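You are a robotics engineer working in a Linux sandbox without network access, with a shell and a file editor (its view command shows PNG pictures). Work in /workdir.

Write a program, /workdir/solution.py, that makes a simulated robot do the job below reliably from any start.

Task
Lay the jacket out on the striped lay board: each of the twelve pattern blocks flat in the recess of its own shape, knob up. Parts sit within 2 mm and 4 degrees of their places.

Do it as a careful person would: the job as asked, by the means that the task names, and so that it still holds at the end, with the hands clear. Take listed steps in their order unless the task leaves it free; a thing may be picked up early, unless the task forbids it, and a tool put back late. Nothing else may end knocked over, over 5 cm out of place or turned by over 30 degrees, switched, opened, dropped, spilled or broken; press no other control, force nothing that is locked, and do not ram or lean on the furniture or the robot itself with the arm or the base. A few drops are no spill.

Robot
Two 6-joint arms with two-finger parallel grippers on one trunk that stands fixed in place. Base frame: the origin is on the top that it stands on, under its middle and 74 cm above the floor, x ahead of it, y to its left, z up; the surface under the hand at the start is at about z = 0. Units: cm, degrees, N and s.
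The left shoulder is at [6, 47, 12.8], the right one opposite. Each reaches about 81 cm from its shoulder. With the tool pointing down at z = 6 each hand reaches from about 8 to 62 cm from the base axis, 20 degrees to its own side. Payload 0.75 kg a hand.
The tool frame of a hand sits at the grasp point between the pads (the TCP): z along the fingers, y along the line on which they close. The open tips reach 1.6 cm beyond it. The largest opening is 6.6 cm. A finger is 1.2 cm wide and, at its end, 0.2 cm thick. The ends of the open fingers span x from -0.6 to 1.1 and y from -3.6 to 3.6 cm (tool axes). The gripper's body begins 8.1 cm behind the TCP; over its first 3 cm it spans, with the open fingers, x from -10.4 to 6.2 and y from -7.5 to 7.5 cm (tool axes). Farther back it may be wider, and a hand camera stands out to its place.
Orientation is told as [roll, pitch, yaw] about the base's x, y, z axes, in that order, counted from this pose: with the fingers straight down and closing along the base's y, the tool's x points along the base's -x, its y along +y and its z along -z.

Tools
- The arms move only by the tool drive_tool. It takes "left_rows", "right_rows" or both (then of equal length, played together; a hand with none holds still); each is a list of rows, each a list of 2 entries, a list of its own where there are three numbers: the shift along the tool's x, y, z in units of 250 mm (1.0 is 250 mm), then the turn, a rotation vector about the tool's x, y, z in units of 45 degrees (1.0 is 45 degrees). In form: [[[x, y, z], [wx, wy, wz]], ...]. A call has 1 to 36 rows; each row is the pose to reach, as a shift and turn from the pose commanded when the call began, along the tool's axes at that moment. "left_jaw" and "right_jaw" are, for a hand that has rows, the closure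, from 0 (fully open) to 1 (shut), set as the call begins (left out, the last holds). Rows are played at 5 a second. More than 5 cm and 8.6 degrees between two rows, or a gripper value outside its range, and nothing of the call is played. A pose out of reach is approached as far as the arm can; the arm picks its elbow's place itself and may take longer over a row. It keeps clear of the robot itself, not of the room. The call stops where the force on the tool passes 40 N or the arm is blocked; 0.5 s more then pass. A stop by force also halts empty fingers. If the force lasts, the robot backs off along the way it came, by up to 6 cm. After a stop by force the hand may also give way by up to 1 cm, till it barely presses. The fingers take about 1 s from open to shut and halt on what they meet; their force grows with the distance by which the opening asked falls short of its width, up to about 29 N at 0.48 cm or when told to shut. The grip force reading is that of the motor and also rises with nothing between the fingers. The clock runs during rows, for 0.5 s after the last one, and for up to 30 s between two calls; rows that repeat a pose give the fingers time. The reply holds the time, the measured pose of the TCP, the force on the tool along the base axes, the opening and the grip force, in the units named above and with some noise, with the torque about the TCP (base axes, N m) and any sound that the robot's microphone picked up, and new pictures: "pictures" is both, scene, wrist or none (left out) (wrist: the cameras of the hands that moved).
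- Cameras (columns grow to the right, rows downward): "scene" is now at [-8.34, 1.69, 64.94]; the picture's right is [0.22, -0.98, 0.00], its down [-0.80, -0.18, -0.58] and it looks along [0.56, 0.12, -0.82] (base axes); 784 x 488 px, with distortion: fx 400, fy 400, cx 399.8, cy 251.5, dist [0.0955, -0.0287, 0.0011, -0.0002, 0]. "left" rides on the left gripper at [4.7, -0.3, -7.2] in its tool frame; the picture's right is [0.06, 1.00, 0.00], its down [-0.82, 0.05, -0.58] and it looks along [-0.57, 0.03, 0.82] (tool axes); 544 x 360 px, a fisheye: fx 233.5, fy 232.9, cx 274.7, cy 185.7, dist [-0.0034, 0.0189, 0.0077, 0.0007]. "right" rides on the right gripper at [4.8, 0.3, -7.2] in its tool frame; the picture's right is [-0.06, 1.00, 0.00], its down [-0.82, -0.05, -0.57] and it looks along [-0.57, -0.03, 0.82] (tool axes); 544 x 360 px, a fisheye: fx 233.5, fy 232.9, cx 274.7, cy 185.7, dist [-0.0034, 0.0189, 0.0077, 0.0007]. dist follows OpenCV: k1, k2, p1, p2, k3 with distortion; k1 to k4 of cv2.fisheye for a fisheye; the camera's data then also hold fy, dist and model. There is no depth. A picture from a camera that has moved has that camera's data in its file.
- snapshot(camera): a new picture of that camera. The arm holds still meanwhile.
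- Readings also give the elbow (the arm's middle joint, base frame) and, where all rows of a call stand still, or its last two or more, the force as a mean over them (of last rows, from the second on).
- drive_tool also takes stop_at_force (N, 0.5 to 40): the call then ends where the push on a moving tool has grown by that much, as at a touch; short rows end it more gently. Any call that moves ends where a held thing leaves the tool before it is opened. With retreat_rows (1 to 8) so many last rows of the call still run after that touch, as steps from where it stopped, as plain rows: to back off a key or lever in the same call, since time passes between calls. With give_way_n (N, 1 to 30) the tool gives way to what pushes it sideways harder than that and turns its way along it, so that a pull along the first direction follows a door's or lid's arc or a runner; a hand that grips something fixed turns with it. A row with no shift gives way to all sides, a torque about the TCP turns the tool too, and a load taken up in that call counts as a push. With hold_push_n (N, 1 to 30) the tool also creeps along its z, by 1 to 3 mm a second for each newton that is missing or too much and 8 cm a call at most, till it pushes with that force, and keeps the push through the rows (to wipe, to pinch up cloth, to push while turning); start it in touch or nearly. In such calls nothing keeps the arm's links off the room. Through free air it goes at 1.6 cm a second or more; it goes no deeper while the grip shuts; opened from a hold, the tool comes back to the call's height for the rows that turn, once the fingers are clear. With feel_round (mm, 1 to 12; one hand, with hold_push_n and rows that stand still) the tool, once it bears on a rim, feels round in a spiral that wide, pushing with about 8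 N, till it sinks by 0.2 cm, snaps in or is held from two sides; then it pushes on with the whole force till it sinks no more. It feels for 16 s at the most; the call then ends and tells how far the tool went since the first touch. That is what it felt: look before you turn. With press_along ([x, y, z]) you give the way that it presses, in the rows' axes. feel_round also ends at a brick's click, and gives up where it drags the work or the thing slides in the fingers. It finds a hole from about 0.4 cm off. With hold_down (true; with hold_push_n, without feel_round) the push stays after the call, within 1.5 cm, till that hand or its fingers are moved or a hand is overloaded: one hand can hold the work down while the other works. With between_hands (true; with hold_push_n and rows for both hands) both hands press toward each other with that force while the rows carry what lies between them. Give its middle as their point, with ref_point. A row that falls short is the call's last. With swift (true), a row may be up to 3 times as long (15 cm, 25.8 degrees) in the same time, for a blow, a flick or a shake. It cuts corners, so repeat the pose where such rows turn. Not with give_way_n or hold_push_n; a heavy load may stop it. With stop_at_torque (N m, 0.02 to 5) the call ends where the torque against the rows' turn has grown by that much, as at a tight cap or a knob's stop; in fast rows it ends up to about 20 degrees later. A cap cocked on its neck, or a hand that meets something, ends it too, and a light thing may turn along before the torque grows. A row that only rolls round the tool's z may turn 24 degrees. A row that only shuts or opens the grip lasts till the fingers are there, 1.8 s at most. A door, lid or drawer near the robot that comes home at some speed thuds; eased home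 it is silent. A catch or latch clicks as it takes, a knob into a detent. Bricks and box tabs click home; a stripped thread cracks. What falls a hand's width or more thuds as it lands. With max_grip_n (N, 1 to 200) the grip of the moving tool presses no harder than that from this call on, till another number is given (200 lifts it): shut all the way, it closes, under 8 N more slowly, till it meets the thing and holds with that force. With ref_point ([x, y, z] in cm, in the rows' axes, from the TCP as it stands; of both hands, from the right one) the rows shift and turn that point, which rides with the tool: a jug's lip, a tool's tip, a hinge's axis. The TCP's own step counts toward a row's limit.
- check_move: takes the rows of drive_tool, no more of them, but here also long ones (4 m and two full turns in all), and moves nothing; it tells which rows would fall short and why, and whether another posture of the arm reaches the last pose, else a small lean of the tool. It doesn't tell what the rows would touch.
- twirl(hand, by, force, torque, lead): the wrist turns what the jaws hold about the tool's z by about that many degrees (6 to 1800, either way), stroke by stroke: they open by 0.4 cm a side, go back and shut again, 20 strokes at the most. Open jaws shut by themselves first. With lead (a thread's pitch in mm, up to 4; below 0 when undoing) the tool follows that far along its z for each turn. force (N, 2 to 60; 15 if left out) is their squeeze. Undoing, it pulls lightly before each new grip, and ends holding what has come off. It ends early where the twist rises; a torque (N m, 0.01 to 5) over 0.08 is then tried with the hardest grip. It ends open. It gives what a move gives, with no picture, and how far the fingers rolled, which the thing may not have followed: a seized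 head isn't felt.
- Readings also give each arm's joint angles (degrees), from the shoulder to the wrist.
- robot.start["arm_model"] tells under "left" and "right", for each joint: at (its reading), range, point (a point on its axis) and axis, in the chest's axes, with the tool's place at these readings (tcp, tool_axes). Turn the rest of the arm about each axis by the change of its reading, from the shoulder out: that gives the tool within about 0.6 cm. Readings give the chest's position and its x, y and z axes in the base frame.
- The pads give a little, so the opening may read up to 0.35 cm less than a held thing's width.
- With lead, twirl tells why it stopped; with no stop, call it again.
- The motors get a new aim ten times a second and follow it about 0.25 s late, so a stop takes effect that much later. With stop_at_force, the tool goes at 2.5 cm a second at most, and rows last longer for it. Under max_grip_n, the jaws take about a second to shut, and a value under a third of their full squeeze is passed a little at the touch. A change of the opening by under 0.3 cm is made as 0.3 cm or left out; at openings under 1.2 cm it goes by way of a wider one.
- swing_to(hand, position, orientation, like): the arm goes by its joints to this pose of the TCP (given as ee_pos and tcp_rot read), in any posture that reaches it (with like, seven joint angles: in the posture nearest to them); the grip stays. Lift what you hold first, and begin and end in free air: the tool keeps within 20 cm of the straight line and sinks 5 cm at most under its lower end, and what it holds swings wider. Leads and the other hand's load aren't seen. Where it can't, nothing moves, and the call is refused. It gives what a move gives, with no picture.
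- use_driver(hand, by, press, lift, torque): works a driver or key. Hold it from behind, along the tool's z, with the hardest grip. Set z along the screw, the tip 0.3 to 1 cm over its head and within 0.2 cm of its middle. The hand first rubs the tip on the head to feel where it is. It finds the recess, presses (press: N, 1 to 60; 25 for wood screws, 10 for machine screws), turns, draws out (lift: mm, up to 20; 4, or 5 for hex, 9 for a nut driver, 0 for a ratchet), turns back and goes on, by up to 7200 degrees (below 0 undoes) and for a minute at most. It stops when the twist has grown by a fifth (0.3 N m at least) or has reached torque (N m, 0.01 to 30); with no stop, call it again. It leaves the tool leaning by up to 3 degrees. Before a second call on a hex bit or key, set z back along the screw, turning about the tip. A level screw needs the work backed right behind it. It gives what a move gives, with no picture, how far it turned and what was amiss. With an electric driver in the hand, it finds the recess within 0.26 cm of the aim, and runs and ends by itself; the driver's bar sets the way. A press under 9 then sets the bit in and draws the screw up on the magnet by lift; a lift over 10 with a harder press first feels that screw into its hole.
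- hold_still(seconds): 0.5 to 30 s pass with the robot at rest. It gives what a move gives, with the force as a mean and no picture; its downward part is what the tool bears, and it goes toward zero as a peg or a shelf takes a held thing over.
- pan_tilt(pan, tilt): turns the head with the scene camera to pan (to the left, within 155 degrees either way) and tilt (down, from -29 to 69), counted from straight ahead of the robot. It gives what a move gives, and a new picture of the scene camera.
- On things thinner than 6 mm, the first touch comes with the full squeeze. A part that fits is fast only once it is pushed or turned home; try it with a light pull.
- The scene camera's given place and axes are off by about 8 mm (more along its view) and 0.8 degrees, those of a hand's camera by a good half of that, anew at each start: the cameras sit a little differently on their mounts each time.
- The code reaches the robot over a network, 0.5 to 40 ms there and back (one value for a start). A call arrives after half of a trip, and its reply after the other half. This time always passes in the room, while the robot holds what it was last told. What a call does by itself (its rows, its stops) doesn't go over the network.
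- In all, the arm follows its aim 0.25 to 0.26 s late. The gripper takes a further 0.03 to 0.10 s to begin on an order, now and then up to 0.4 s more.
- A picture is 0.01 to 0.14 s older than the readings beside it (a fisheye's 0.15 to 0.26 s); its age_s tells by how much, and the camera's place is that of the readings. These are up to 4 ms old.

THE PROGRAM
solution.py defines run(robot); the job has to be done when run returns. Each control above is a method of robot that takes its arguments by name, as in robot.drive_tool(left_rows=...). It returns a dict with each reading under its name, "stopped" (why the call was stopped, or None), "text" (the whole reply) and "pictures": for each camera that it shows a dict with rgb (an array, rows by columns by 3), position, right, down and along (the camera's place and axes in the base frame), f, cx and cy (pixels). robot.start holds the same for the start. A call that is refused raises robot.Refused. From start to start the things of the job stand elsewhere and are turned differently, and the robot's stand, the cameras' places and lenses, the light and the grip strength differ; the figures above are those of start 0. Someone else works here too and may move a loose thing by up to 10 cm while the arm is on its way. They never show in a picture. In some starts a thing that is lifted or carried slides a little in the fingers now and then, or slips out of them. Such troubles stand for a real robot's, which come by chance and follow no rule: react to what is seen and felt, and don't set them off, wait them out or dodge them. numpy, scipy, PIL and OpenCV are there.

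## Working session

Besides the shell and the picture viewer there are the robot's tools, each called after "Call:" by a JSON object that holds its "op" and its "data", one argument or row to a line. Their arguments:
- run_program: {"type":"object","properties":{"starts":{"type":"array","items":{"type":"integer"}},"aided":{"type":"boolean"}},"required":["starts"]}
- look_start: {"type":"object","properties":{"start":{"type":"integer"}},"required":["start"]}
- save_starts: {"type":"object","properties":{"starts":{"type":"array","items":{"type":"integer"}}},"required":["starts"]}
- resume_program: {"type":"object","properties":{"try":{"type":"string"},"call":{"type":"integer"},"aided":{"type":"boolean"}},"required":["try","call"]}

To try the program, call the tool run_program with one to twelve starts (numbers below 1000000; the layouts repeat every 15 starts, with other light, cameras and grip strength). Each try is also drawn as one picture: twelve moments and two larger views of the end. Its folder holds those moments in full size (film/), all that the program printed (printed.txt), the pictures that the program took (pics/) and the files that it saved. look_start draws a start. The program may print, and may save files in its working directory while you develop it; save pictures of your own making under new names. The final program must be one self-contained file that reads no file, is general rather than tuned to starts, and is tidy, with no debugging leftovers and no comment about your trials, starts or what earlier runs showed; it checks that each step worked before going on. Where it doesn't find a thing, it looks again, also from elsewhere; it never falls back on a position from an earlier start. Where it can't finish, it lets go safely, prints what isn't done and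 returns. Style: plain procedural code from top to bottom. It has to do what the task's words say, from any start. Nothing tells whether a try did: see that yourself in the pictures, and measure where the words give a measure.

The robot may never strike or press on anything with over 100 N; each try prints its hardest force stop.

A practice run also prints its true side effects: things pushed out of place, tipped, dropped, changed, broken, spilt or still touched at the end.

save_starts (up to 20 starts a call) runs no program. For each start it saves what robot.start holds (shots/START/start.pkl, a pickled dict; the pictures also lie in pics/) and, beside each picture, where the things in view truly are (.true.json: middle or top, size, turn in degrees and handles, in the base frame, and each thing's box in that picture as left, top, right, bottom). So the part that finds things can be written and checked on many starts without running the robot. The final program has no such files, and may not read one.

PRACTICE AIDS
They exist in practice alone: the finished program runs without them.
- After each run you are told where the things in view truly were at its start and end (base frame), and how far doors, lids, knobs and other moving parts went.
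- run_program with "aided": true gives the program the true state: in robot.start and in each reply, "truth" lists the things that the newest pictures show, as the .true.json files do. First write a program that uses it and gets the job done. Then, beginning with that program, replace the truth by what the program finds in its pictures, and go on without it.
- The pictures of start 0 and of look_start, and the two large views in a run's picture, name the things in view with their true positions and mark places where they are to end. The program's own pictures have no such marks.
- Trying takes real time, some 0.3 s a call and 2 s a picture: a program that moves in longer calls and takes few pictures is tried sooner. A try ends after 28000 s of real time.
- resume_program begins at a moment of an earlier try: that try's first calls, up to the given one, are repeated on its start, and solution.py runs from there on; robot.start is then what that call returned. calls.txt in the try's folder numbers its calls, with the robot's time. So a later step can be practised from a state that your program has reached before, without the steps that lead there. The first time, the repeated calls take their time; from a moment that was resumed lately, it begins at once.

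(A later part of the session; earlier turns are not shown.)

```bash
cd /workdir && cat src/3_arm.py
```

```text
# ---------------------------------------------------------------- the arms

def shoulder_of(arm):
    return SHOULDER * [1, arm["side"], 1]


def link_poses(arm, joints):
    """The poses of the elbow, the wrist and the tool."""
    elbow = (level_pose(*shoulder_of(arm), joints[0]) @ pitched(joints[1])
             @ level_pose(0, 0, UPPER_ARM))
    wrist = elbow @ pitched(joints[2]) @ level_pose(0, 0, FOREARM, joints[3])
    return elbow, wrist, wrist @ pitched(joints[4]) @ level_pose(0, 0, HAND, joints[5])


def tool_pose(arm, joints):
    return link_poses(arm, joints)[2]


def solve_joints(arm, tool):
    """The joints for a pose of the tool, with the elbow up; None if it is too far."""
    wrist = tool[:3, 3] - HAND * tool[:3, 2] - shoulder_of(arm)
    bend = (wrist @ wrist - UPPER_ARM ** 2 - FOREARM ** 2) / (2 * UPPER_ARM * FOREARM)
    if abs(bend) >= 1:
        return None
    waist, elbow = np.arctan2(wrist[1], wrist[0]), np.arccos(bend)
    shoulder = (np.arctan2(np.hypot(*wrist[:2]), wrist[2])
                - np.arctan2(FOREARM * np.sin(elbow), UPPER_ARM + FOREARM * bend))
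    hand = (level_pose(0, 0, 0, waist) @ pitched(shoulder + elbow)).T @ tool
    return np.array([waist, shoulder, elbow, np.arctan2(hand[1, 2], hand[0, 2]),
                     np.arccos(np.clip(hand[2, 2], -1, 1)), np.arctan2(hand[2, 1], -hand[2, 0])])


def gravity_load(joints):
    """How strongly gravity pulls on each joint, as a share of its usual load."""
    upper, fore = np.sin(joints[1]), np.sin(joints[1] + joints[2])
    hand = np.sin(joints[1] + joints[2] + joints[4])
    return np.array([0, 0.8 * upper + 0.6 * fore, 0.6 * fore + 0.5 * hand + 0.3, 0, hand, 0])


def reading_error(errors, joints):
    """True less read joint angles: an offset for each joint, and sag under the arm's weight."""
    return errors[:6] + gravity_load(joints) * [0, errors[6], errors[7], 0, errors[8], 0]


def true_tool(arm):
    return tool_pose(arm, arm["joints"] + reading_error(arm["errors"], arm["joints"]))


def joints_for(arm, tool):
    """The readings at which the tool truly has that pose; None if the arm can't take it."""
    joints = solve_joints(arm, tool)
    if joints is None:
        return None
    joints = joints - reading_error(arm["errors"], joints - arm["errors"][:6])
    return joints if np.all((JOINT_LOW < joints) & (joints < JOINT_HIGH)) else None


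def note_reply(arm, reply):
    """Reads the joints from a reply, and sharpens them with the finer reading of the TCP."""
    name, sign = arm["name"], -arm["side"]
    told = np.array(reply[name + "_joint angles"]) * DEG
    joints = np.array([sign * told[0], told[1] + ELBOW_CRANK, told[3] - ELBOW_CRANK,
                       sign * told[4], told[5], sign * told[6]])
    turn = Rotation.from_euler("xyz", reply[name + "_tcp_rot"], degrees=True).as_matrix()
    read = make_pose(turn @ FINGERS_DOWN, reply[name + "_ee_pos"])
    back = inv(tool_pose(arm, joints))
    weight = np.array([70] * 3 + [2000] * 3)
    jacobian = np.array([to_motion(back @ tool_pose(arm, joints + 1e-5 * unit)) / 1e-5 * weight
                         for unit in np.eye(6)]).T
    step = np.linalg.solve(jacobian.T @ jacobian + 2000 ** 2 * np.eye(6),
                           jacobian.T @ (to_motion(back @ read) * weight))
    arm.update(joints=joints + step, opening=reply[name + "_grip_width"], reply=reply)


def make_arm(robot, name):
    place, axes = MOUNTS[name]
    mount = make_pose(Rotation.from_matrix(np.transpose(axes)).as_matrix(), place)
    arm = {"robot": robot, "name": name, "side": SIDES[name], "held": None,
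           "mount": mount, "nominal_mount": mount, "errors": np.zeros(9), "sights": [],
           "balance": np.ones(3), "extra_lead": {1: np.zeros(6), -1: np.zeros(6)}}
    note_reply(arm, robot.start)
    arm["aim"] = arm["joints"] + lead(arm, arm["joints"], np.zeros(6))
    return arm


def command(arm, control, **arguments):
    """Calls one of the robot's controls and takes the arm's readings from the reply."""
    try:
        note_reply(arm, getattr(arm["robot"], control)(**arguments))
    except arm["robot"].Refused as refusal:
        raise RuntimeError(f"a move of the {arm['name']} arm was refused: {refusal}") from None
    return arm["reply"]


def swing(arm, aim):
    """Goes through free air to an aim given outright, so that the aim is known again."""
    tool = tool_pose(arm, aim)
    turn = Rotation.from_matrix(tool[:3, :3] @ FINGERS_DOWN).as_euler("xyz", degrees=True)
    command(arm, "swing_to", hand=arm["name"], position=tool[:3, 3].tolist(),
            orientation=turn.tolist())
    arm["aim"] = np.array(aim)


def drive(arm, aims, opening=None, **options):
    """Plays a list of joint aims, five a second; the jaws are set as the first begins."""
    name = arm["name"]
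    if opening is not None:
        options[name + "_jaw"] = 1 - opening / FULL_OPENING
    for first in range(0, len(aims), 36):
        part = aims[first:first + 36]
        back = inv(tool_pose(arm, arm["aim"]))
        rows = [to_motion(back @ tool_pose(arm, aim)) for aim in part]
        rows = [[(row[:3] / 25).tolist(), (row[3:] / (45 * DEG)).tolist()] for row in rows]
        reply = command(arm, "drive_tool", **{name + "_rows": rows}, **options)
        arm["aim"] = np.array(part[-1])
        if reply["stopped"] or np.abs(arm["aim"] - arm["joints"]).max() > 7 * DEG:
            arm["aim"] = arm["joints"] + lead(arm, arm["joints"], np.zeros(6))
            raise RuntimeError(f"the {name} arm stopped short: {reply['stopped']}")


def lead(arm, joints, direction):
    """How far an aim has to lie ahead of joints that go in these directions (1, -1 or 0).

    The joints are soft: they sag under gravity, and friction makes them trail their aim.
    """
    load = gravity_load(joints)
    sag = np.array([0, 1.15, 0.8, 0, 0.1, 0]) * load
    friction = np.array([0.3, 0.35, 0.42, 0.14, 0.16, 0.26]) + [0, 0.3 * abs(load[1]), 0, 0, 0, 0]
    forward, backward = arm["extra_lead"][1], arm["extra_lead"][-1]
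    return ((direction * friction - sag) * DEG
            + (forward + backward + direction * (forward - backward)) / 2)


def glide(arm, goal, speed=4.0, opening=None, free=True):
    """Eases the joints to these readings, at no more than speed cm a row.

    In free air, what is left of the error corrects the lead of the joints that moved.
    """
    start = arm["joints"]
    direction = np.sign(goal - start) * (np.abs(goal - start) > JOINT_TOLERANCE)
    path = [tool_pose(arm, start + (goal - start) * part) for part in np.linspace(0, 1, 11)]
    steps = np.array([to_motion(inv(a) @ b) for a, b in zip(path, path[1:])])
    count = 16 * max(norm(steps[:, :3], axis=1).max() / speed,
                     norm(steps[:, 3:], axis=1).max() / (7.5 * DEG))
    parts = (1 - np.cos(np.linspace(0, np.pi, int(count) + 3)[1:])) / 2
    points = [start + (goal - start) * part for part in parts]
    drive(arm, [point + lead(arm, point, direction) for point in points + [goal]], opening)
    if free:
        miss = np.clip(goal - arm["joints"], -0.5 * DEG, 0.5 * DEG)
        shared = 0.3 * (np.abs(goal - start) > 5 * DEG)
        for sign, extra in arm["extra_lead"].items():
            extra += miss * np.where(direction == sign, 0.8, shared * (direction != 0))


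def reach_for(arm, tool):
    joints = joints_for(arm, tool)
    if joints is None:
        raise RuntimeError(f"a pose is out of the {arm['name']} arm's reach")
    return joints


def move_tool(arm, tool, within=None, speed=1.5, opening=None):
    """Moves the tool the short way to a true pose and corrects it till it is within so many cm."""
    goal = reach_for(arm, tool)
    for _ in range(4):
        glide(arm, goal, speed, opening)
        miss = to_motion(inv(tool) @ true_tool(arm))
        if within is None or max(norm(miss[:3]), 8 * norm(miss[3:])) < within:
            break


def rise(arm, height, speed=1.5, opening=None):
    """Lifts the tool straight up or, at the end of its reach, by the shoulder alone."""
    joints = joints_for(arm, raised(true_tool(arm), height))
    if joints is None:
        joints = arm["joints"] - [0, height / 60, 0, 0, 0, 0]
    glide(arm, joints, speed, opening)


def set_jaws(arm, opening):
    drive(arm, [arm["aim"]] * 5, opening)


def hand_view(arm):
    """A new picture of the hand camera, placed where that camera truly is."""
    drive(arm, [arm["aim"]], pictures="wrist")
    tool = true_tool(arm)
    view = make_view(arm["reply"]["pictures"][arm["name"]], tool @ arm["mount"], arm["balance"])
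    hide_fingers(view, tool, arm["opening"])
    return view


# ---------------------------------------------------------------- keeping clear

def clearance(job, arm, joints, spare=None):
    """The least room around the hand and what it holds; the spare block is no obstacle."""
    elbow, wrist, tool = link_poses(arm, joints + reading_error(arm["errors"], joints))
    points = placed(tool, HAND_HULL)
    base_radius = np.where(points[:, 2] < 16, 10.2, 7.7)
    if arm["held"]:
        outline = at_height(arm["held"]["kind"]["edge"][0][::8], -PLATE)
        points = np.vstack([points, placed(tool @ arm["held"]["pose"], outline)])
        base_radius = np.r_[base_radius, [8.5] * len(outline)]
    links = np.vstack([np.linspace(elbow[:3, 3], wrist[:3, 3], 8),
                       np.linspace(wrist[:3, 3], tool[:3, 3], 5)[:3]])
    room = [norm(links[:, :2], axis=1) - 8, points[:, 2],
            norm(points[:, :2], axis=1) - np.where(points[:, 2] < 5, 6, 3.5)]
    room += [norm(points[:, :2] - SHOULDER[:2] * [1, side], axis=1) - base_radius
             for side in (1, -1)]
    on_board = placed(inv(job["board"]), points)
    room.append(np.maximum((np.abs(on_board[:, :2]) - BOARD_HALF).max(1) - 1, on_board[:, 2]))
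    blocks = [(block["pose"], block["kind"]["radius"]) for block in job["loose"]
              if block is not spare]
    blocks += [(job["board"] @ seat["block"], 0) for seat in job["seats"]
               if seat["block"] is not None]
    for pose, radius in blocks:
        aside, above = norm(points[:, :2] - pose[:2, 3], axis=1), points[:, 2] - pose[2, 3]
        room += [np.maximum(aside - 1.4, above - KNOB_HEIGHT), np.maximum(aside - radius, above + 0.3)]
    return min(part.min() for part in room)


def hanging_joints(arm, waist, radius, height, spin):
    """The joints that hold the tool straight down at that distance from the shoulder."""
    tool = level_pose(*shoulder_of(arm)[:2], height, waist) @ level_pose(radius, 0, 0)
    return np.r_[solve_joints(arm, tool @ pitched(np.pi))[:5], spin]


def travel(job, arm, goal, opening=None):
    """Takes the joints to a far goal by the simplest way that keeps clear of everything."""
    start = arm["joints"]
    routes = [[goal]]
    for radius, height in ((40, 13), (28, 13), (28, 20)):
        middle = (start + goal) / 2
        routes.append([hanging_joints(arm, middle[0], radius, height, middle[5]), goal])
    for radius, height in ((28, 13), (22, 22)):
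        routes.append([hanging_joints(arm, end[0], radius, height, end[5])
                       for end in (start, goal)] + [goal])
    wanted = min(1.3, clearance(job, arm, start), clearance(job, arm, goal)) - 0.2
    rooms = []
    for route in routes:
        rooms.append(min(clearance(job, arm, joints) for a, b in zip([start] + route, route)
                         for joints in np.linspace(a, b, 2 + int(np.abs(b - a).max() / (3 * DEG)))))
        if rooms[-1] >= wanted:
            break
    for joints in routes[np.argmax(rooms)]:
        glide(arm, joints, opening=opening)


def park(job, arm):
    if np.abs(arm["joints"] - PARKED).max() > 5 * DEG:
        travel(job, arm, PARKED)


def work_with(job, arm):
    """Gets the other arm out of this one's way."""
    for other in job["arms"]:
        if other is not arm:
            park(job, other)
    job["working"] = arm
```

```bash
cd /workdir && cat src/4_setup.py src/5_plan.py
```

```text
# ---------------------------------------------------------------- finding the board and blocks

def head_view(job, pan, tilt):
    picture = job["robot"].pan_tilt(pan=pan, tilt=tilt)["pictures"]["scene"]
    axes = Rotation.from_matrix(np.transpose([picture[key] for key in ("right", "down", "along")]))
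    camera = make_pose(axes.as_matrix(), picture["position"]) @ job["head_error"]
    return make_view(picture, camera, job["balance"])


def levelled(pose, z):
    return level_pose(*pose[:2, 3], z, yaw_of(pose))


def correct_head(job, view, seen):
    """Corrects the head camera's pose so that the board, seen there, lies where it is known to."""
    camera = job["board"] @ inv(seen) @ view["camera"]
    job["head_error"] = job["head_error"] @ inv(view["camera"]) @ camera
    job["balance"] = white_balance(view, seen, job["seats"])


def find_board(job):
    """Finds the board with the head camera. Gives the view and the board's pose in it."""
    for pan, tilt in HEAD_POSES:
        view = head_view(job, pan, tilt)
        guess = seek_board(view, job["seats"], (-35, -70), (130, 140), np.arange(0, 360, 3) * DEG)
        fit = fit_board(view, guess, job["seats"], (5, 4, 3, 2, 2), [2, 2, 2, 0.03, 0.03, 0.06])
        if fit["share"] > 0.5 and fit["count"] > 300:
            job["board"] = levelled(fit["pose"], BOARD_TOP)
            return view, fit["pose"]
    raise LookupError("the lay board is nowhere to be seen")


def missing_kinds(job):
    """The kinds of block that are neither seated nor known to lie somewhere."""
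    kinds = [seat["kind"] for seat in job["seats"] if seat["block"] is None]
    for block in job["loose"]:
        kinds.remove(next(kind for kind in kinds if kind["name"] == block["kind"]["name"]))
    return kinds


def distinct(kinds):
    return list({kind["name"]: kind for kind in kinds}.values())


def over_board(job, pose, margin=0.0):
    return bool(np.all(np.abs((inv(job["board"]) @ pose)[:2, 3]) < BOARD_HALF + margin))


def loose_candidates(job, view, kinds, corner, size, cell):
    """Blocks in the view that lie on the table or on the board, but not in a recess."""
    for seat in job["seats"]:
        if seat["block"] is not None:
            view = without_block(view, seat["kind"], job["board"] @ seat["block"])
    on_table = seek_blocks(view, kinds, corner, size, PLATE, cell)
    found = [block for block in on_table if not over_board(job, block["pose"], -1)]
    if any(over_board(job, block["pose"], 3) for block in on_table):
        found += [block for block in seek_blocks(view, kinds, corner, size, BOARD_TOP + PLATE, cell)
                  if over_board(job, block["pose"])]
    return sorted(found, key=lambda block: -block["rank"])


def list_blocks(job, view, corner, size, least):
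    """Adds the missing blocks that the view shows, with at least that rank, to the loose ones.

    Where a close look has found nothing before, only a very clear block is believed.
    """
    for block in loose_candidates(job, view, distinct(missing_kinds(job)), corner, size, 0.25):
        place = block["pose"][:2, 3]
        wanted = block["kind"]["name"] in [kind["name"] for kind in missing_kinds(job)]
        near = min(norm(place - shoulder_of(arm)[:2]) for arm in job["arms"]) < 82
        doubtful = any(norm(place - bare) < 3 for bare in job["bare"])
        if (wanted and near and block["rank"] > (0.75 if doubtful else least)
                and not any(overlap(block, other) for other in job["loose"])):
            job["loose"].append(block)
            dbg("found", block["kind"]["name"], "%.2f" % block["rank"], show(block["pose"]))  # DBG


def survey(job, view=None):
    """Lists the loose blocks anew, turning the head as long as some are missing."""
    job["loose"] = []
    views = [view] if view else []
    for least in (0.62, 0.42):
        for index, (pan, tilt) in enumerate(HEAD_POSES):
            if missing_kinds(job):
                if index == len(views):
                    views.append(head_view(job, pan, tilt))
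                list_blocks(job, views[index], (-35, -70), (120, 140), least)


def search_by_hand(job):
    """Sweeps the table with the hand cameras for blocks that the head doesn't see."""
    for arm in job["arms"]:
        for radius, waist in SEARCH_POSES:
            joints = hanging_joints(arm, -arm["side"] * waist * DEG, radius, 20, 0)
            if missing_kinds(job) and clearance(job, arm, joints) > 3:
                work_with(job, arm)
                travel(job, arm, joints, FULL_OPENING)
                list_blocks(job, hand_view(arm), true_tool(arm)[:2, 3] - 30, (60, 60), 0.42)


# ---------------------------------------------------------------- calibration

def measure_mount(arm):
    """Finds how the hand camera truly sits, from the open fingers in its picture."""
    view = dict(hand_view(arm), camera=arm["mount"])
    view["clear"] = np.ones_like(view["clear"])
    fit = fit_fingers(view, arm["opening"])
    dbg("mount", arm["name"], fit["count"], "%.2f" % fit["share"], show6(fit["pose"]))  # DBG
    if fit["share"] < 0.5:
        return False
    arm["finger_fit"] = dict(fit, pose=inv(arm["mount"]) @ fit["pose"])
    arm["mount"] = inv(arm["finger_fit"]["pose"])
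    return True


def weighted_miss(fit, expected, least):
    """How far a fitted pose is from the expected one, in units of the doubt about it."""
    doubt = inv(fit["information"] + 1e-3 * np.eye(6)) + np.diag(np.square(least))
    return np.linalg.solve(np.linalg.cholesky(doubt), to_motion(inv(fit["pose"]) @ expected))


def calibration_misses(values, arms, board):
    """Values: a shift and turn of the board, then for each arm its errors and its mount's."""
    misses = [values[:3] / [1.5, 1.5, 1 * DEG]]
    board = board @ level_pose(values[0], values[1], 0, values[2])
    for arm, own in zip(arms, values[3:].reshape(len(arms), 15)):
        mount = from_motion(own[9:]) @ arm["nominal_mount"]
        misses.append(own / ([2 * DEG] * 6 + [0.7 * DEG] * 3 + [0.5] * 3 + [0.5 * DEG] * 3))
        if "finger_fit" in arm:
            misses.append(weighted_miss(arm["finger_fit"], inv(mount), [0.02] * 3 + [0.2 * DEG] * 3))
        for joints, fit in arm["sights"]:
            camera = tool_pose(arm, joints + reading_error(own[:9], joints)) @ mount
            misses.append(weighted_miss(fit, inv(camera) @ board, [0.04] * 3 + [0.1 * DEG] * 3))
    return np.concatenate(misses)


def solve_calibration(job, board):
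    """Fits the arms' errors, their cameras' mounts and the board's place to all sights of it."""
    result = least_squares(calibration_misses, np.zeros(3 + 15 * len(job["arms"])), loss="soft_l1",
                           f_scale=3, x_scale="jac", args=(job["arms"], board))
    job["board"] = board @ level_pose(*result.x[:2], 0, result.x[2])
    for arm, own in zip(job["arms"], result.x[3:].reshape(-1, 15)):
        arm.update(errors=own[:9], mount=from_motion(own[9:]) @ arm["nominal_mount"])
    dbg("calibration cost %.1f" % result.cost, show(job["board"]), *[a["errors"] / DEG for a in job["arms"]])  # DBG


def sight_board(job, view):
    """Finds the board in a hand camera's view, within some cm and degrees of its known place."""
    board = job["board"]
    guess = seek_board(view, job["seats"], board[:2, 3] - 28, (56, 56),
                       yaw_of(board) + np.arange(-10, 11, 2) * DEG)
    fits = [fit_board(view, start, job["seats"], (16, 12, 9, 7, 5, 4, 3, 2, 2),
                      [2, 2, 1.5] + [4 * DEG] * 3) for start in (guess, board)]
    return max(fits, key=lambda fit: fit["count"])


def calibrate(job, arm, board):
    """Looks at the board from several postures and fits the arm's errors to what is seen."""
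    toward = job["board"][:2, 3] - shoulder_of(arm)[:2]
    waist, middle = np.arctan2(toward[1], toward[0]), min(norm(toward), 50)
    good = 0
    for turn, out, height, spin, roll, pitch in CALIBRATION_POSES:
        joints = hanging_joints(arm, waist + turn * DEG, middle + out, height, spin * DEG)
        joints += np.array([0, 0, 0, roll, pitch, 0]) * DEG
        if clearance(job, arm, joints) < 3:
            continue
        travel(job, arm, joints)
        view = hand_view(arm)
        fit = sight_board(job, view)
        dbg("sight", arm["name"], fit["count"], "%.2f" % fit["share"], show6(inv(job["board"]) @ fit["pose"]))  # DBG
        if fit["share"] < 0.6 or fit["count"] < 200:
            continue
        arm["balance"] = white_balance(view, fit["pose"], job["seats"])
        arm["sights"].append((arm["joints"], dict(fit, pose=inv(view["camera"]) @ fit["pose"])))
        solve_calibration(job, board)
        good += 1
        if good == 4:
            break
    return good >= 2


def set_up(job):
    """Finds the board, calibrates both arms and the head camera by it, and finds the blocks."""
    for arm in job["arms"]:
        swing(arm, PARKED)
    view, seen = find_board(job)
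    board = job["board"]
    for arm in job["arms"]:
        work_with(job, arm)
        for waist in (0, 25, 50):
            travel(job, arm, PARKED - [arm["side"] * waist * DEG, 0, 0, 0, 0, 0])
            if measure_mount(arm):
                break
        if not calibrate(job, arm, board):
            raise LookupError(f"the {arm['name']} hand's camera doesn't find the board")
    park(job, job["working"])
    correct_head(job, view, seen)
    survey(job)
    corners = at_height(BOARD_HALF * [(-1, -1), (1, -1), (1, 1), (-1, 1)], 0)
    standing = ([block["pose"][:3, 3] for block in job["loose"]] + list(placed(job["board"], corners))
                + [shoulder_of(arm) for arm in job["arms"]])
    job["table"] = cv2.convexHull(np.float32([point[:2] for point in standing]))


# ---------------------------------------------------------------- planning

def grip_pose(heading, tilt):
    """The tool in the frame of the block that it holds, leaning about its closing line."""
    return level_pose(0, 0, GRIP_HEIGHT, heading) @ pitched(np.pi - tilt) @ level_pose(*-GRIP_POINT)


def grip_choices(job, kind, most_tilt):
    """Grips with their costs, the best first.

    The best are upright, close along the block's length, and are unlike any that failed.
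    """
    failed = job["failed"].get(kind["name"], [])
    choices = []
    for tilt in range(0, most_tilt + 1, 4):
        for heading in np.arange(0, 360, 10) * DEG:
            grip = grip_pose(heading, tilt * DEG)
            alike = sum(grip[:3, 1] @ other[:3, 1] > 0.9 for other in failed)
            choices.append((tilt + 1.8 * kind["radius"] * np.cos(heading) ** 2 + 10 * alike, grip))
    return sorted(choices, key=lambda choice: choice[0])


def backed_off(tool, distance):
    """The tool drawn away from its grip, half upward and half along its own axis."""
    return raised(tool @ level_pose(0, 0, -distance / 2), distance / 2)


def taking_poses(tool):
    return [tool, raised(tool, CARRY_Z - PLATE), backed_off(tool, LOOK_DISTANCE)]


def laying_poses(goal, grip):
    return [goal @ grip, raised(goal @ grip, CARRY_Z - goal[2, 3])]


def posture_cost(job, arm, tools, spare):
    """How awkward it is to hold the tool in these poses; infinite if it can't be done."""
    cost, postures = 0, []
    for tool in tools:
        postures.append(joints_for(arm, tool))
        if postures[-1] is None:
            return np.inf
        _, shoulder, elbow, roll, pitch, spin = np.abs(postures[-1] / DEG)
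        if shoulder > 78.5 or elbow < 13 or roll > 80 or not 10 < pitch < 119 or spin > 162:
            return np.inf
        cost += (0.5 * max(0, 40 - elbow) + 0.2 * max(0, roll - 40)
                 + 0.5 * max(0, 30 - pitch) + 0.2 * max(0, spin - 130)) / len(tools)
    room = [clearance(job, arm, joints, spare) for joints in postures]
    return cost + 5 * max(0, 2.5 - min(room[1:])) if min(room) > 0.5 else np.inf


def plan_carry(job, arm, block, goal, choices):
    """The best grip with which the arm takes the block where it lies and sets it at the goal."""
    best = {"cost": np.inf}
    for cost, grip in choices:
        if cost >= best["cost"]:
            break
        cost += posture_cost(job, arm, laying_poses(goal, grip), block)
        if cost < best["cost"]:
            cost += posture_cost(job, arm, taking_poses(block["pose"] @ grip), block)
        if cost < best["cost"]:
            best = {"cost": cost, "arm": arm, "block": block, "grip": grip, "goal": goal}
    return best


def open_seats(job, kind):
    return [seat for seat in job["seats"]
            if seat["block"] is None and seat["kind"]["name"] == kind["name"]]


def plan_seating(job, block):
    """The best way for either arm to take the block straight to its recess."""
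    choices = grip_choices(job, block["kind"], MOST_SEATING_TILT)
    plans = [{"cost": np.inf}]
    for arm in job["arms"]:
        if tilt_needed(arm, block["pose"]) <= MOST_SEATING_TILT:
            for seat in open_seats(job, block["kind"]):
                for pose in seat["poses"]:
                    plan = plan_carry(job, arm, block, job["board"] @ pose, choices)
                    cost = plan["cost"] + (0 if arm is job["working"] else 8)
                    plans.append(dict(plan, cost=cost, seat=seat, seat_pose=pose))
    return min(plans, key=lambda plan: plan["cost"])


def tilt_needed(arm, pose):
    """About how many degrees the tool has to lean outward to reach that far."""
    distance = norm(pose[:2, 3] - shoulder_of(arm)[:2])
    return np.interp(distance, (52, 58, 66, 78, 80), (0, 3, 27, 60, 200))


def bearing_of(arm, pose):
    x, y = pose[:2, 3] - shoulder_of(arm)[:2]
    return np.arctan2(y, x)


def hardship(job, kind, pose):
    """How far the tool must lean to take a block from there to its recess."""
    return min(max(tilt_needed(arm, pose), tilt_needed(arm, job["board"] @ seat["poses"][0]))
               + 0.2 * tilt_needed(arm, pose)
               for arm in job["arms"] for seat in open_seats(job, kind))


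def lies_free(job, block, pose):
    """Whether the block could lie there: on the table and apart from everything else."""
    points = placed(pose, block["kind"]["edge"][0][::5])
    beside = (np.abs(placed(inv(job["board"]), points)[:, :2]) - BOARD_HALF).max(1)
    if cv2.pointPolygonTest(job["table"], tuple(pose[:2, 3]), True) < 0 or beside.min() < 2:
        return False
    if any(norm(points[:, :2] - SHOULDER[:2] * [abs(side), side], axis=1).min() < radius
           for side, radius in ((1, 14), (-1, 14), (0, 9))):
        return False
    for other in job["loose"]:
        if other is not block:
            others = placed(other["pose"], other["kind"]["edge"][0][::5])
            if norm(points[:, None, :2] - others[:, :2], axis=2).min() < 2.5:
                return False
    return True


def free_places(job, arm, block):
    """Poses in which the arm might lay the block on the table, the handiest first."""
    kind, here = block["kind"], block["pose"]
    spots = [level_pose(x, y, PLATE) for x in range(8, 72, 3) for y in range(-45, 46, 3)]
    spots = [spot for spot in spots
             if not over_board(job, spot, 3) and tilt_needed(arm, spot) <= MOST_TILT]
    spots.sort(key=lambda spot: hardship(job, kind, spot) + 0.2 * norm(spot[:2, 3] - here[:2, 3]))
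    for spot in spots:
        swung = bearing_of(arm, spot) - bearing_of(arm, here)
        for turn in (0, 45, -45, 90, -90, 180):
            pose = spot @ level_pose(0, 0, 0, yaw_of(here) + swung + turn * DEG)
            if lies_free(job, block, pose):
                yield pose


def plan_shift(job, arm, block):
    """A way to lay the block where it can be seated from, or at least nearer to that."""
    kind, here = block["kind"], block["pose"]
    choices = [(cost, grip) for cost, grip in grip_choices(job, kind, MOST_TILT)
               if posture_cost(job, arm, taking_poses(here @ grip), block) < np.inf][:24]
    nearer, chances = None, 12
    for goal in free_places(job, arm, block) if choices else ():
        plan = plan_carry(job, arm, block, goal, choices)
        if plan["cost"] == np.inf:
            continue
        block["pose"] = goal
        seatable = plan_seating(job, block)["cost"] < np.inf
        block["pose"] = here
        if seatable:
            return plan
        if not nearer and hardship(job, kind, goal) < hardship(job, kind, here) - 8:
            nearer = dict(plan, cost=plan["cost"] + 100)
        chances -= 1
        if not chances:
            break
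    return nearer


def urgency(job, plan):
    """Blocks that lie on the board come first, then one just looked at, then the easy ones."""
    block = plan["block"]
    return (100 * over_board(job, block["pose"], 2) + 40 * block.get("seen", 0) - plan["cost"]
            - 25 * len(job["failed"].get(block["kind"]["name"], [])))


def plan_next(job):
    """What to do next: seat a block, or else shift one that no arm can seat."""
    blocks = [block for block in job["loose"]
              if len(job["failed"].get(block["kind"]["name"], [])) < MOST_TRIES]
    blocks.sort(key=lambda block: hardship(job, block["kind"], block["pose"]))
    plans = [plan_seating(job, block) for block in blocks]
    stuck = [block for block, plan in zip(blocks, plans) if plan["cost"] == np.inf]
    plans = [plan for plan in plans if plan["cost"] < np.inf]
    for block in stuck:
        if not plans or over_board(job, block["pose"], 2):
            plans += filter(None, (plan_shift(job, arm, block) for arm in job["arms"]))
    return max(plans, key=lambda plan: urgency(job, plan), default=None)
```

```bash
cd /workdir && cat src/6_work.py src/7_job.py
```

```text
# ---------------------------------------------------------------- taking a block

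def refit_block(view, kind, pose, spread, enough=0.85, lifted=False):
    """Fits a block close to where it should be or, if too little agrees with that, freely."""
    close = fit_block(view, kind, pose, spread, lifted=lifted)
    dbg("   fit", kind["name"], close["count"], "%.2f" % close["share"], show6(inv(pose) @ close["pose"]))  # DBG
    overlay(view, kind, close["pose"])  # DBG
    if close["share"] > enough:
        return close
    free = fit_block(view, kind, pose, FREE_SPREAD, (20, 14, 10, 7, 5, 4), lifted)
    dbg("      free", free["count"], "%.2f" % free["share"], show6(inv(pose) @ free["pose"]))  # DBG
    return free if free["share"] > max(0.55, close["share"] + 0.12) else close


def refit_loose(job, view, block):
    """Fits a loose block. One on the board or at its edge may well lie askew."""
    if over_board(job, block["pose"], block["kind"]["radius"] / 2):
        return refit_block(view, block["kind"], block["pose"], ASKEW_SPREAD)
    return refit_block(view, block["kind"], block["pose"], LYING_SPREAD, enough=0.65)


def identify(job, view, block):
    """Corrects kind and pose of a block from a close view. Tells whether it was found."""
    kinds = distinct([seat["kind"] for seat in job["seats"] if seat["block"] is None
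                      and seat["kind"]["paint"] == block["kind"]["paint"]])
    middle = block["pose"][:2, 3]
    fits = []
    for found in loose_candidates(job, view, kinds, middle - 20, (40, 40), 0.2):
        same = found["kind"]["name"] == block["kind"]["name"]
        taken = any(overlap(found, other) for other in job["loose"] if other is not block)
        if found["rank"] > 0.2 and (norm(found["pose"][:2, 3] - middle) < 4 or same and not taken):
            fit = refit_loose(job, view, found)
            fits.append(dict(fit, kind=found["kind"], rank=found["rank"] + fit["share"]))
            dbg("    candidate", found["kind"]["name"], "%.2f" % found["rank"])  # DBG
            if len(fits) == 4 or fit["share"] > 0.95:
                break
    best = max(fits, key=lambda fit: fit["rank"], default=None)
    if best is None or best["share"] < 0.55:
        return False
    if best["kind"]["name"] != block["kind"]["name"]:
        namesakes = [other for other in job["loose"]
                     if other["kind"]["name"] == best["kind"]["name"]]
        if len(namesakes) == len(open_seats(job, best["kind"])):
            min(namesakes, key=lambda other: other["rank"])["kind"] = block["kind"]
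    block.update(kind=best["kind"], pose=best["pose"], rank=best["rank"], seen=True)
    return True


def still_there(before, after, distance):
    change = to_motion(inv(before) @ after)
    return norm(change[:3]) < distance and norm(change[3:]) < 8 * distance * DEG


def holds_knob(arm):
    return abs(arm["opening"] - 2 * KNOB_RADIUS + 0.1) < 0.35


def look_at(job, arm, block, grip):
    """Measures the block from above. Tells whether the planned grip still suits it."""
    name, planned = block["kind"]["name"], block["pose"]
    travel(job, arm, reach_for(arm, backed_off(planned @ grip, LOOK_DISTANCE)), FULL_OPENING)
    if not identify(job, hand_view(arm), block):
        job["bare"].append(planned[:2, 3])
        raise RuntimeError(f"the {name} isn't where it was seen")
    dbg("  look", block["kind"]["name"], show(block["pose"]), "moved", show6(inv(planned) @ block["pose"]))  # DBG
    return (block["kind"]["name"] == name and still_there(planned, block["pose"], 2.5)
            and all(joints_for(arm, tool) is not None
                    for tool in taking_poses(block["pose"] @ grip)))


def take(job, arm, block, grip):
    """Takes the block by its knob and lifts it. False if it has moved meanwhile."""
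    kind = block["kind"]
    near = NEAR_DISTANCE + 2 * ramp(tilt_of(grip), 30 * DEG, 55 * DEG)
    move_tool(arm, backed_off(block["pose"] @ grip, near), 0.25, opening=APPROACH_OPENING)
    fit = refit_loose(job, hand_view(arm), block)
    if fit["share"] < 0.5 or not still_there(block["pose"], fit["pose"], 0.7):
        rise(arm, LOOK_DISTANCE - near)
        return False
    block["pose"] = fit["pose"]
    move_tool(arm, block["pose"] @ grip, 0.12, speed=0.8)
    dbg("  at grip", show6(inv(block["pose"] @ grip) @ true_tool(arm)))  # DBG

    set_jaws(arm, 0)
    if not holds_knob(arm):
        raise RuntimeError(f"the fingers missed the knob of the {kind['name']}")
    held = inv(true_tool(arm)) @ block["pose"]
    held[1, 3] = 0
    arm["held"] = {"kind": kind, "pose": held, "from": block["pose"]}
    unlist(job, block)
    rise(arm, max(2, CARRY_Z - block["pose"][2, 3]))
    dbg("  lifted", arm["opening"], arm["reply"][arm["name"] + "_grasp_force"])  # DBG
    return True


def unlist(job, block):
    job["loose"] = [other for other in job["loose"] if other is not block]


def check_hold(arm):
    if not holds_knob(arm):
        name, arm["held"] = arm["held"]["kind"]["name"], None
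        raise RuntimeError(f"the {name} slipped out of the fingers")


def held_pose(arm):
    return true_tool(arm) @ arm["held"]["pose"]


def move_held(arm, pose, within=None, speed=1.0):
    move_tool(arm, pose @ inv(arm["held"]["pose"]), within, speed)


def carry(job, arm, goal):
    """Carries the held block to high above the goal."""
    check_hold(arm)
    above = raised(goal, CARRY_Z - goal[2, 3])
    travel(job, arm, reach_for(arm, above @ inv(arm["held"]["pose"])))


def let_go(arm):
    """Takes the load off the fingers, opens them and rises straight."""
    drive(arm, [arm["joints"] + lead(arm, arm["joints"], np.zeros(6))] * 2)
    set_jaws(arm, RELEASE_OPENING)
    arm["held"] = None
    rise(arm, 2.2, speed=0.7)
    rise(arm, 2.3, opening=FULL_OPENING)


def lay_down(job, arm, goal):
    """Lays the held block on the table."""
    carry(job, arm, goal)
    kind = arm["held"]["kind"]
    move_held(arm, raised(goal, 0.8), 0.2)
    bear_down(arm, goal, 0.25)
    job["loose"].append({"kind": kind, "pose": levelled(held_pose(arm), PLATE), "rank": 2})
    let_go(arm)


def put_aside(job, arm):
    """Lays the held block on the handiest free place of the table."""
    block = {"kind": arm["held"]["kind"], "pose": held_pose(arm)}
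    grip, empty = inv(arm["held"]["pose"]), dict(arm, held=None)
    for goal in free_places(job, arm, block):
        if posture_cost(job, empty, laying_poses(goal, grip), None) < np.inf:
            return lay_down(job, arm, goal)
    return lay_down(job, arm, arm["held"]["from"])


# ---------------------------------------------------------------- seating a block

def sight_seat(job, arm, board):
    """Measures the held block and the board in one picture.

    Gives the board's pose, and whether the block showed well enough to be measured.
    """
    view, held, tool = hand_view(arm), arm["held"], true_tool(arm)
    check_hold(arm)
    fit = refit_block(view, held["kind"], tool @ held["pose"], HELD_SPREAD, lifted=True)
    measured = fit["share"] > 0.55
    if measured:
        held["pose"] = inv(tool) @ fit["pose"]
    view = without_block(view, held["kind"], tool @ held["pose"])
    fit = fit_board(view, board, job["seats"], (12, 8, 5, 4, 3, 2, 2), BOARD_SPREAD)
    dbg("   board", fit["count"], "%.2f" % fit["share"], show6(inv(board) @ fit["pose"]))  # DBG
    overlay_board(view, fit["pose"], job["seats"])  # DBG
    if fit["share"] < 0.4 or fit["count"] < 40:
        raise RuntimeError("the board isn't where it was seen")
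    return fit["pose"], measured


def bear_down(arm, pose, depth):
    """Aims the held block so far below a pose that it will come to bear on what is there."""
    glide(arm, reach_for(arm, raised(pose, -depth) @ inv(arm["held"]["pose"])), 0.35, free=False)


def stir(arm, pose, radius, turn):
    """Lets the wrist move the bearing block along a widening spiral about the pose."""
    joints = reach_for(arm, raised(pose, -BEARING) @ inv(arm["held"]["pose"]))
    back = inv(tool_pose(arm, joints) @ arm["held"]["pose"])
    slopes = np.array([to_motion(back @ tool_pose(arm, joints + 1e-4 * unit) @ arm["held"]["pose"])
                       for unit in np.eye(6)[3:]]).T[[0, 1, 5]] / 1e-4
    phase = np.arange(1, 31) * 2 * np.pi / 7
    size = np.linspace(0.3, 1, len(phase))
    shifts = size * [radius * np.cos(phase), radius * np.sin(phase), turn * np.sin(0.61 * phase)]
    wrist = np.vstack([np.zeros(3), np.linalg.solve(slopes, shifts).T])
    aims = []
    for before, after in zip(wrist, wrist[1:]):
        step = joints + np.r_[0, 0, 0, after]
        step += lead(arm, step, np.r_[0, 0, 0, np.sign(after - before)])
        aims.append(np.r_[arm["aim"][:3], step[3:]])
    drive(arm, aims + [np.r_[arm["aim"][:3], (joints + lead(arm, joints, np.zeros(6)))[3:]]])


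def ease_in(arm, goal):
    """Lowers the lined-up block, stirs it if it comes to bear on the rim, and presses it home."""
    on_top = raised(goal, RECESS_DEPTH)
    move_held(arm, raised(on_top, 0.2), 0.06, speed=0.35)
    dbg("  low miss", show6(inv(goal) @ held_pose(arm)))  # DBG
    bear_down(arm, on_top, BEARING)
    dbg("  bearing", show6(inv(goal) @ held_pose(arm)), force(arm))  # DBG
    for radius, turn in ((0.2, 0.4), (0.35, 1.0), (None, None)):
        if height_over(arm, on_top) < -0.2:
            bear_down(arm, goal, BEARING)
            dbg("  pressed", show6(inv(goal) @ held_pose(arm)), force(arm))  # DBG
            if height_over(arm, goal) < 0.15:
                return True
        if radius:
            stir(arm, on_top, radius, turn * DEG)
            dbg("  stirred", show6(inv(goal) @ held_pose(arm)), force(arm))  # DBG
    return False


def height_over(arm, pose):
    return (inv(pose) @ held_pose(arm))[2, 3]


def seat_block(job, arm, seat_pose):
    """Lines the held block up over its recess and eases it in. Tells whether it went in."""
    carry(job, arm, job["board"] @ seat_pose)
    board, _ = sight_seat(job, arm, job["board"])
    for _ in range(4):
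        for _ in range(3):
            move_held(arm, raised(board @ seat_pose, RECESS_DEPTH + HOVER), 0.08)
            board, measured = sight_seat(job, arm, board)
            miss = to_motion(inv(board @ seat_pose) @ held_pose(arm))
            dbg("  hover miss", measured, show6(inv(board @ seat_pose) @ held_pose(arm)))  # DBG
            if measured and norm(miss[:2]) < 0.2 and norm(miss[3:]) < 1.5 * DEG:
                break
        if not measured:
            return False
        if ease_in(arm, board @ seat_pose):
            let_go(arm)
            return True
    return False


def lies_in(kind, miss):
    """Whether a block that is so far off its seated pose lies flat in the recess."""
    corners = placed(from_motion(miss), at_height(kind["outline"], 0))
    return norm(miss[:2]) < 0.17 and corners[:, 2].max() < 0.25


def confirm_seated(job, arm, seat, seat_pose):
    """Measures a released block against the board. Books it as seated only if it lies flat."""
    view, kind = hand_view(arm), seat["kind"]
    seat["block"] = None
    board = fit_board(without_block(view, kind, job["board"] @ seat_pose), job["board"],
                      job["seats"], (12, 8, 5, 4, 3, 2, 2), BOARD_SPREAD)["pose"]
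    fit = refit_block(view, kind, board @ seat_pose, [0.1, 0.1, 0.2, 1.5 * DEG, 1.5 * DEG, 1 * DEG])
    miss = to_motion(inv(board @ seat_pose) @ fit["pose"])
    dbg("  confirm", show6(from_motion(miss)))  # DBG
    if fit["share"] < 0.5 or not lies_in(kind, miss):
        return False
    flat = fit_block(view, kind, board @ seat_pose, SEATED_SPREAD, ())
    seat.update(block=levelled(inv(board) @ flat["pose"], seat_pose[2, 3]), pose=seat_pose)
    return True


# ---------------------------------------------------------------- checking the work

def inspect(job, seat):
    """Looks closely at a seated block, and lists it as loose if it has left its recess."""
    pose = job["board"] @ seat["pose"]
    block = {"kind": seat["kind"], "pose": raised(pose, RECESS_DEPTH), "rank": 1}
    choices = grip_choices(job, seat["kind"], MOST_SEATING_TILT)
    plans = [plan_carry(dict(job, seats=[]), arm, block, pose, choices) for arm in job["arms"]]
    plan = min(plans, key=lambda plan: plan["cost"] - 15 * (plan.get("arm") is job["working"]))
    if plan["cost"] == np.inf:
        raise RuntimeError(f"no hand gets near the seated {seat['kind']['name']}")
    arm = plan["arm"]
    work_with(job, arm)
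    above = backed_off(block["pose"] @ plan["grip"], LOOK_DISTANCE)
    travel(job, arm, reach_for(arm, above), FULL_OPENING)
    if not confirm_seated(job, arm, seat, seat["pose"]):
        print(f"The {seat['kind']['name']} is out of its recess.")
        job["loose"].append(block)


def check_board(job):
    """Looks with the head whether the board has moved. Gives the view and its pose in that."""
    view = head_view(job, *HEAD_POSES[0])
    fit = fit_board(view, job["board"], job["seats"], (5, 4, 3, 2, 2), BOARD_SPREAD)
    dbg("check board", fit["count"], "%.2f" % fit["share"], show6(inv(job["board"]) @ fit["pose"]))  # DBG
    if fit["share"] > 0.6 and still_there(job["board"], fit["pose"], 0.25):
        return view, fit["pose"]
    return find_board(job)


def looks_displaced(job, view, board, seat):
    """Whether a seated block, with no loose one on it, doesn't show where it should."""
    kind, pose = seat["kind"], board @ seat["block"]
    for block in job["loose"]:
        points = placed(block["pose"], block["kind"]["edge"][0])
        if norm(points[:, None, :2] - placed(pose, kind["edge"][0])[:, :2], axis=2).min() < 0.5:
            return False
    fit = fit_block(view, kind, pose, SEATED_SPREAD, ())
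    dbg("   head sees", kind["name"], "%.2f" % fit["share"])  # DBG
    return fit["share"] < 0.8


def take_stock(job):
    """With both arms out of the way, finds the board and the loose blocks, and checks the rest."""
    for arm in job["arms"]:
        park(job, arm)
    view, board = check_board(job)
    survey(job, view)
    for seat in [seat for seat in job["seats"]
                 if seat["block"] is not None and looks_displaced(job, view, board, seat)]:
        inspect(job, seat)


# ---------------------------------------------------------------- the job

def carry_out(job, plan):
    """Takes one block to its recess or, if the plan has none, to a handier place."""
    arm, block, grip, seat = plan["arm"], plan["block"], plan["grip"], plan.get("seat")
    name = block["kind"]["name"]
    work_with(job, arm)
    if not look_at(job, arm, block, grip):
        return
    if (seat and still_there(plan["goal"], block["pose"], 0.45)
            and confirm_seated(job, arm, seat, plan["seat_pose"])):
        unlist(job, block)
    elif not take(job, arm, block, grip):
        return
    elif not seat:
        lay_down(job, arm, plan["goal"])
    elif not seat_block(job, arm, plan["seat_pose"]):
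        raise RuntimeError(f"the {name} doesn't go into its recess")
    elif not confirm_seated(job, arm, seat, plan["seat_pose"]):
        raise RuntimeError(f"the {name} doesn't lie flat in its recess")


def free_hand(job, arm):
    """Gets a hand clear of the work, and lays down what it holds."""
    if arm["held"] and holds_knob(arm):
        rise(arm, max(0.5, CARRY_Z - held_pose(arm)[2, 3]))
        swing(arm, arm["aim"])
        put_aside(job, arm)
    else:
        arm["held"] = None
        set_jaws(arm, max(arm["opening"], RELEASE_OPENING))
        rise(arm, max(0.5, 9 - true_tool(arm)[2, 3]))
        swing(arm, arm["aim"])


def attempt(job, action, *arguments):
    """Tells whether the action worked. If not, frees the hand and takes stock anew."""
    try:
        action(job, *arguments)
        return True
    except RuntimeError as trouble:
        print(f"Taking stock, as {trouble}.")
    for _ in range(3):
        try:
            free_hand(job, job["working"])
            take_stock(job)
            return False
        except RuntimeError as trouble:
            print(f"Once more, as {trouble}.")
    raise LookupError("the arm finds no way on")


def lay_blocks(job):
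    """Seats block after block as long as there is one that can be taken."""
    for _ in range(MOST_ROUNDS):
        plan = plan_next(job)
        if plan is None:
            return
        name = plan["block"]["kind"]["name"]
        dbg("PLAN", name, plan["arm"]["name"], "tilt %d heading %d" % (round(tilt_of(plan["grip"]) / DEG), round(np.arctan2(-plan["grip"][0, 1], plan["grip"][1, 1]) / DEG)), "seat" if plan.get("seat") else "shift", show(plan["block"]["pose"]), "->", show(plan["goal"]))  # DBG
        if not attempt(job, carry_out, plan):
            job["failed"].setdefault(name, []).append(plan["grip"])
        if DBG_STOP(job): raise LookupError("debug stop")  # DBG


def left_to_do(job):
    return [seat["kind"]["name"] for seat in job["seats"] if seat["block"] is None]


def do_job(job):
    """Lays the blocks and inspects them all, till an inspection finds nothing amiss."""
    set_up(job)
    for _ in range(MOST_PASSES):
        lay_blocks(job)
        if not left_to_do(job):
            for seat in sorted(job["seats"], key=lambda seat: (job["board"] @ seat["pose"])[1, 3]):
                if seat["block"] is not None:
                    attempt(job, inspect, seat)
        attempt(job, take_stock)
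        if not left_to_do(job):
            return
        attempt(job, search_by_hand)


def withdraw(job, arm):
    """Leaves the hand empty and clear of the work."""
    try:
        if arm["held"]:
            free_hand(job, arm)
        park(job, arm)
    except RuntimeError as trouble:
        print(f"The {arm['name']} arm stays where it is, as {trouble}.")


def run(robot):
    robot = Recorder(robot)  # DBG
    job = {"robot": robot, "arms": [make_arm(robot, name) for name in SIDES], "working": None,
           "seats": build_seats(), "loose": [], "bare": [], "failed": {},
           "head_error": np.eye(4), "balance": np.ones(3)}
    try:
        do_job(job)
    except (LookupError, RuntimeError) as trouble:
        print(f"Stopping, as {trouble}.")
    if job["working"]:
        withdraw(job, job["working"])
    if left_to_do(job):
        print("Not in their recesses: " + ", ".join(left_to_do(job)) + ".")
    else:
        print("All twelve blocks lie flat in their recesses.")
```

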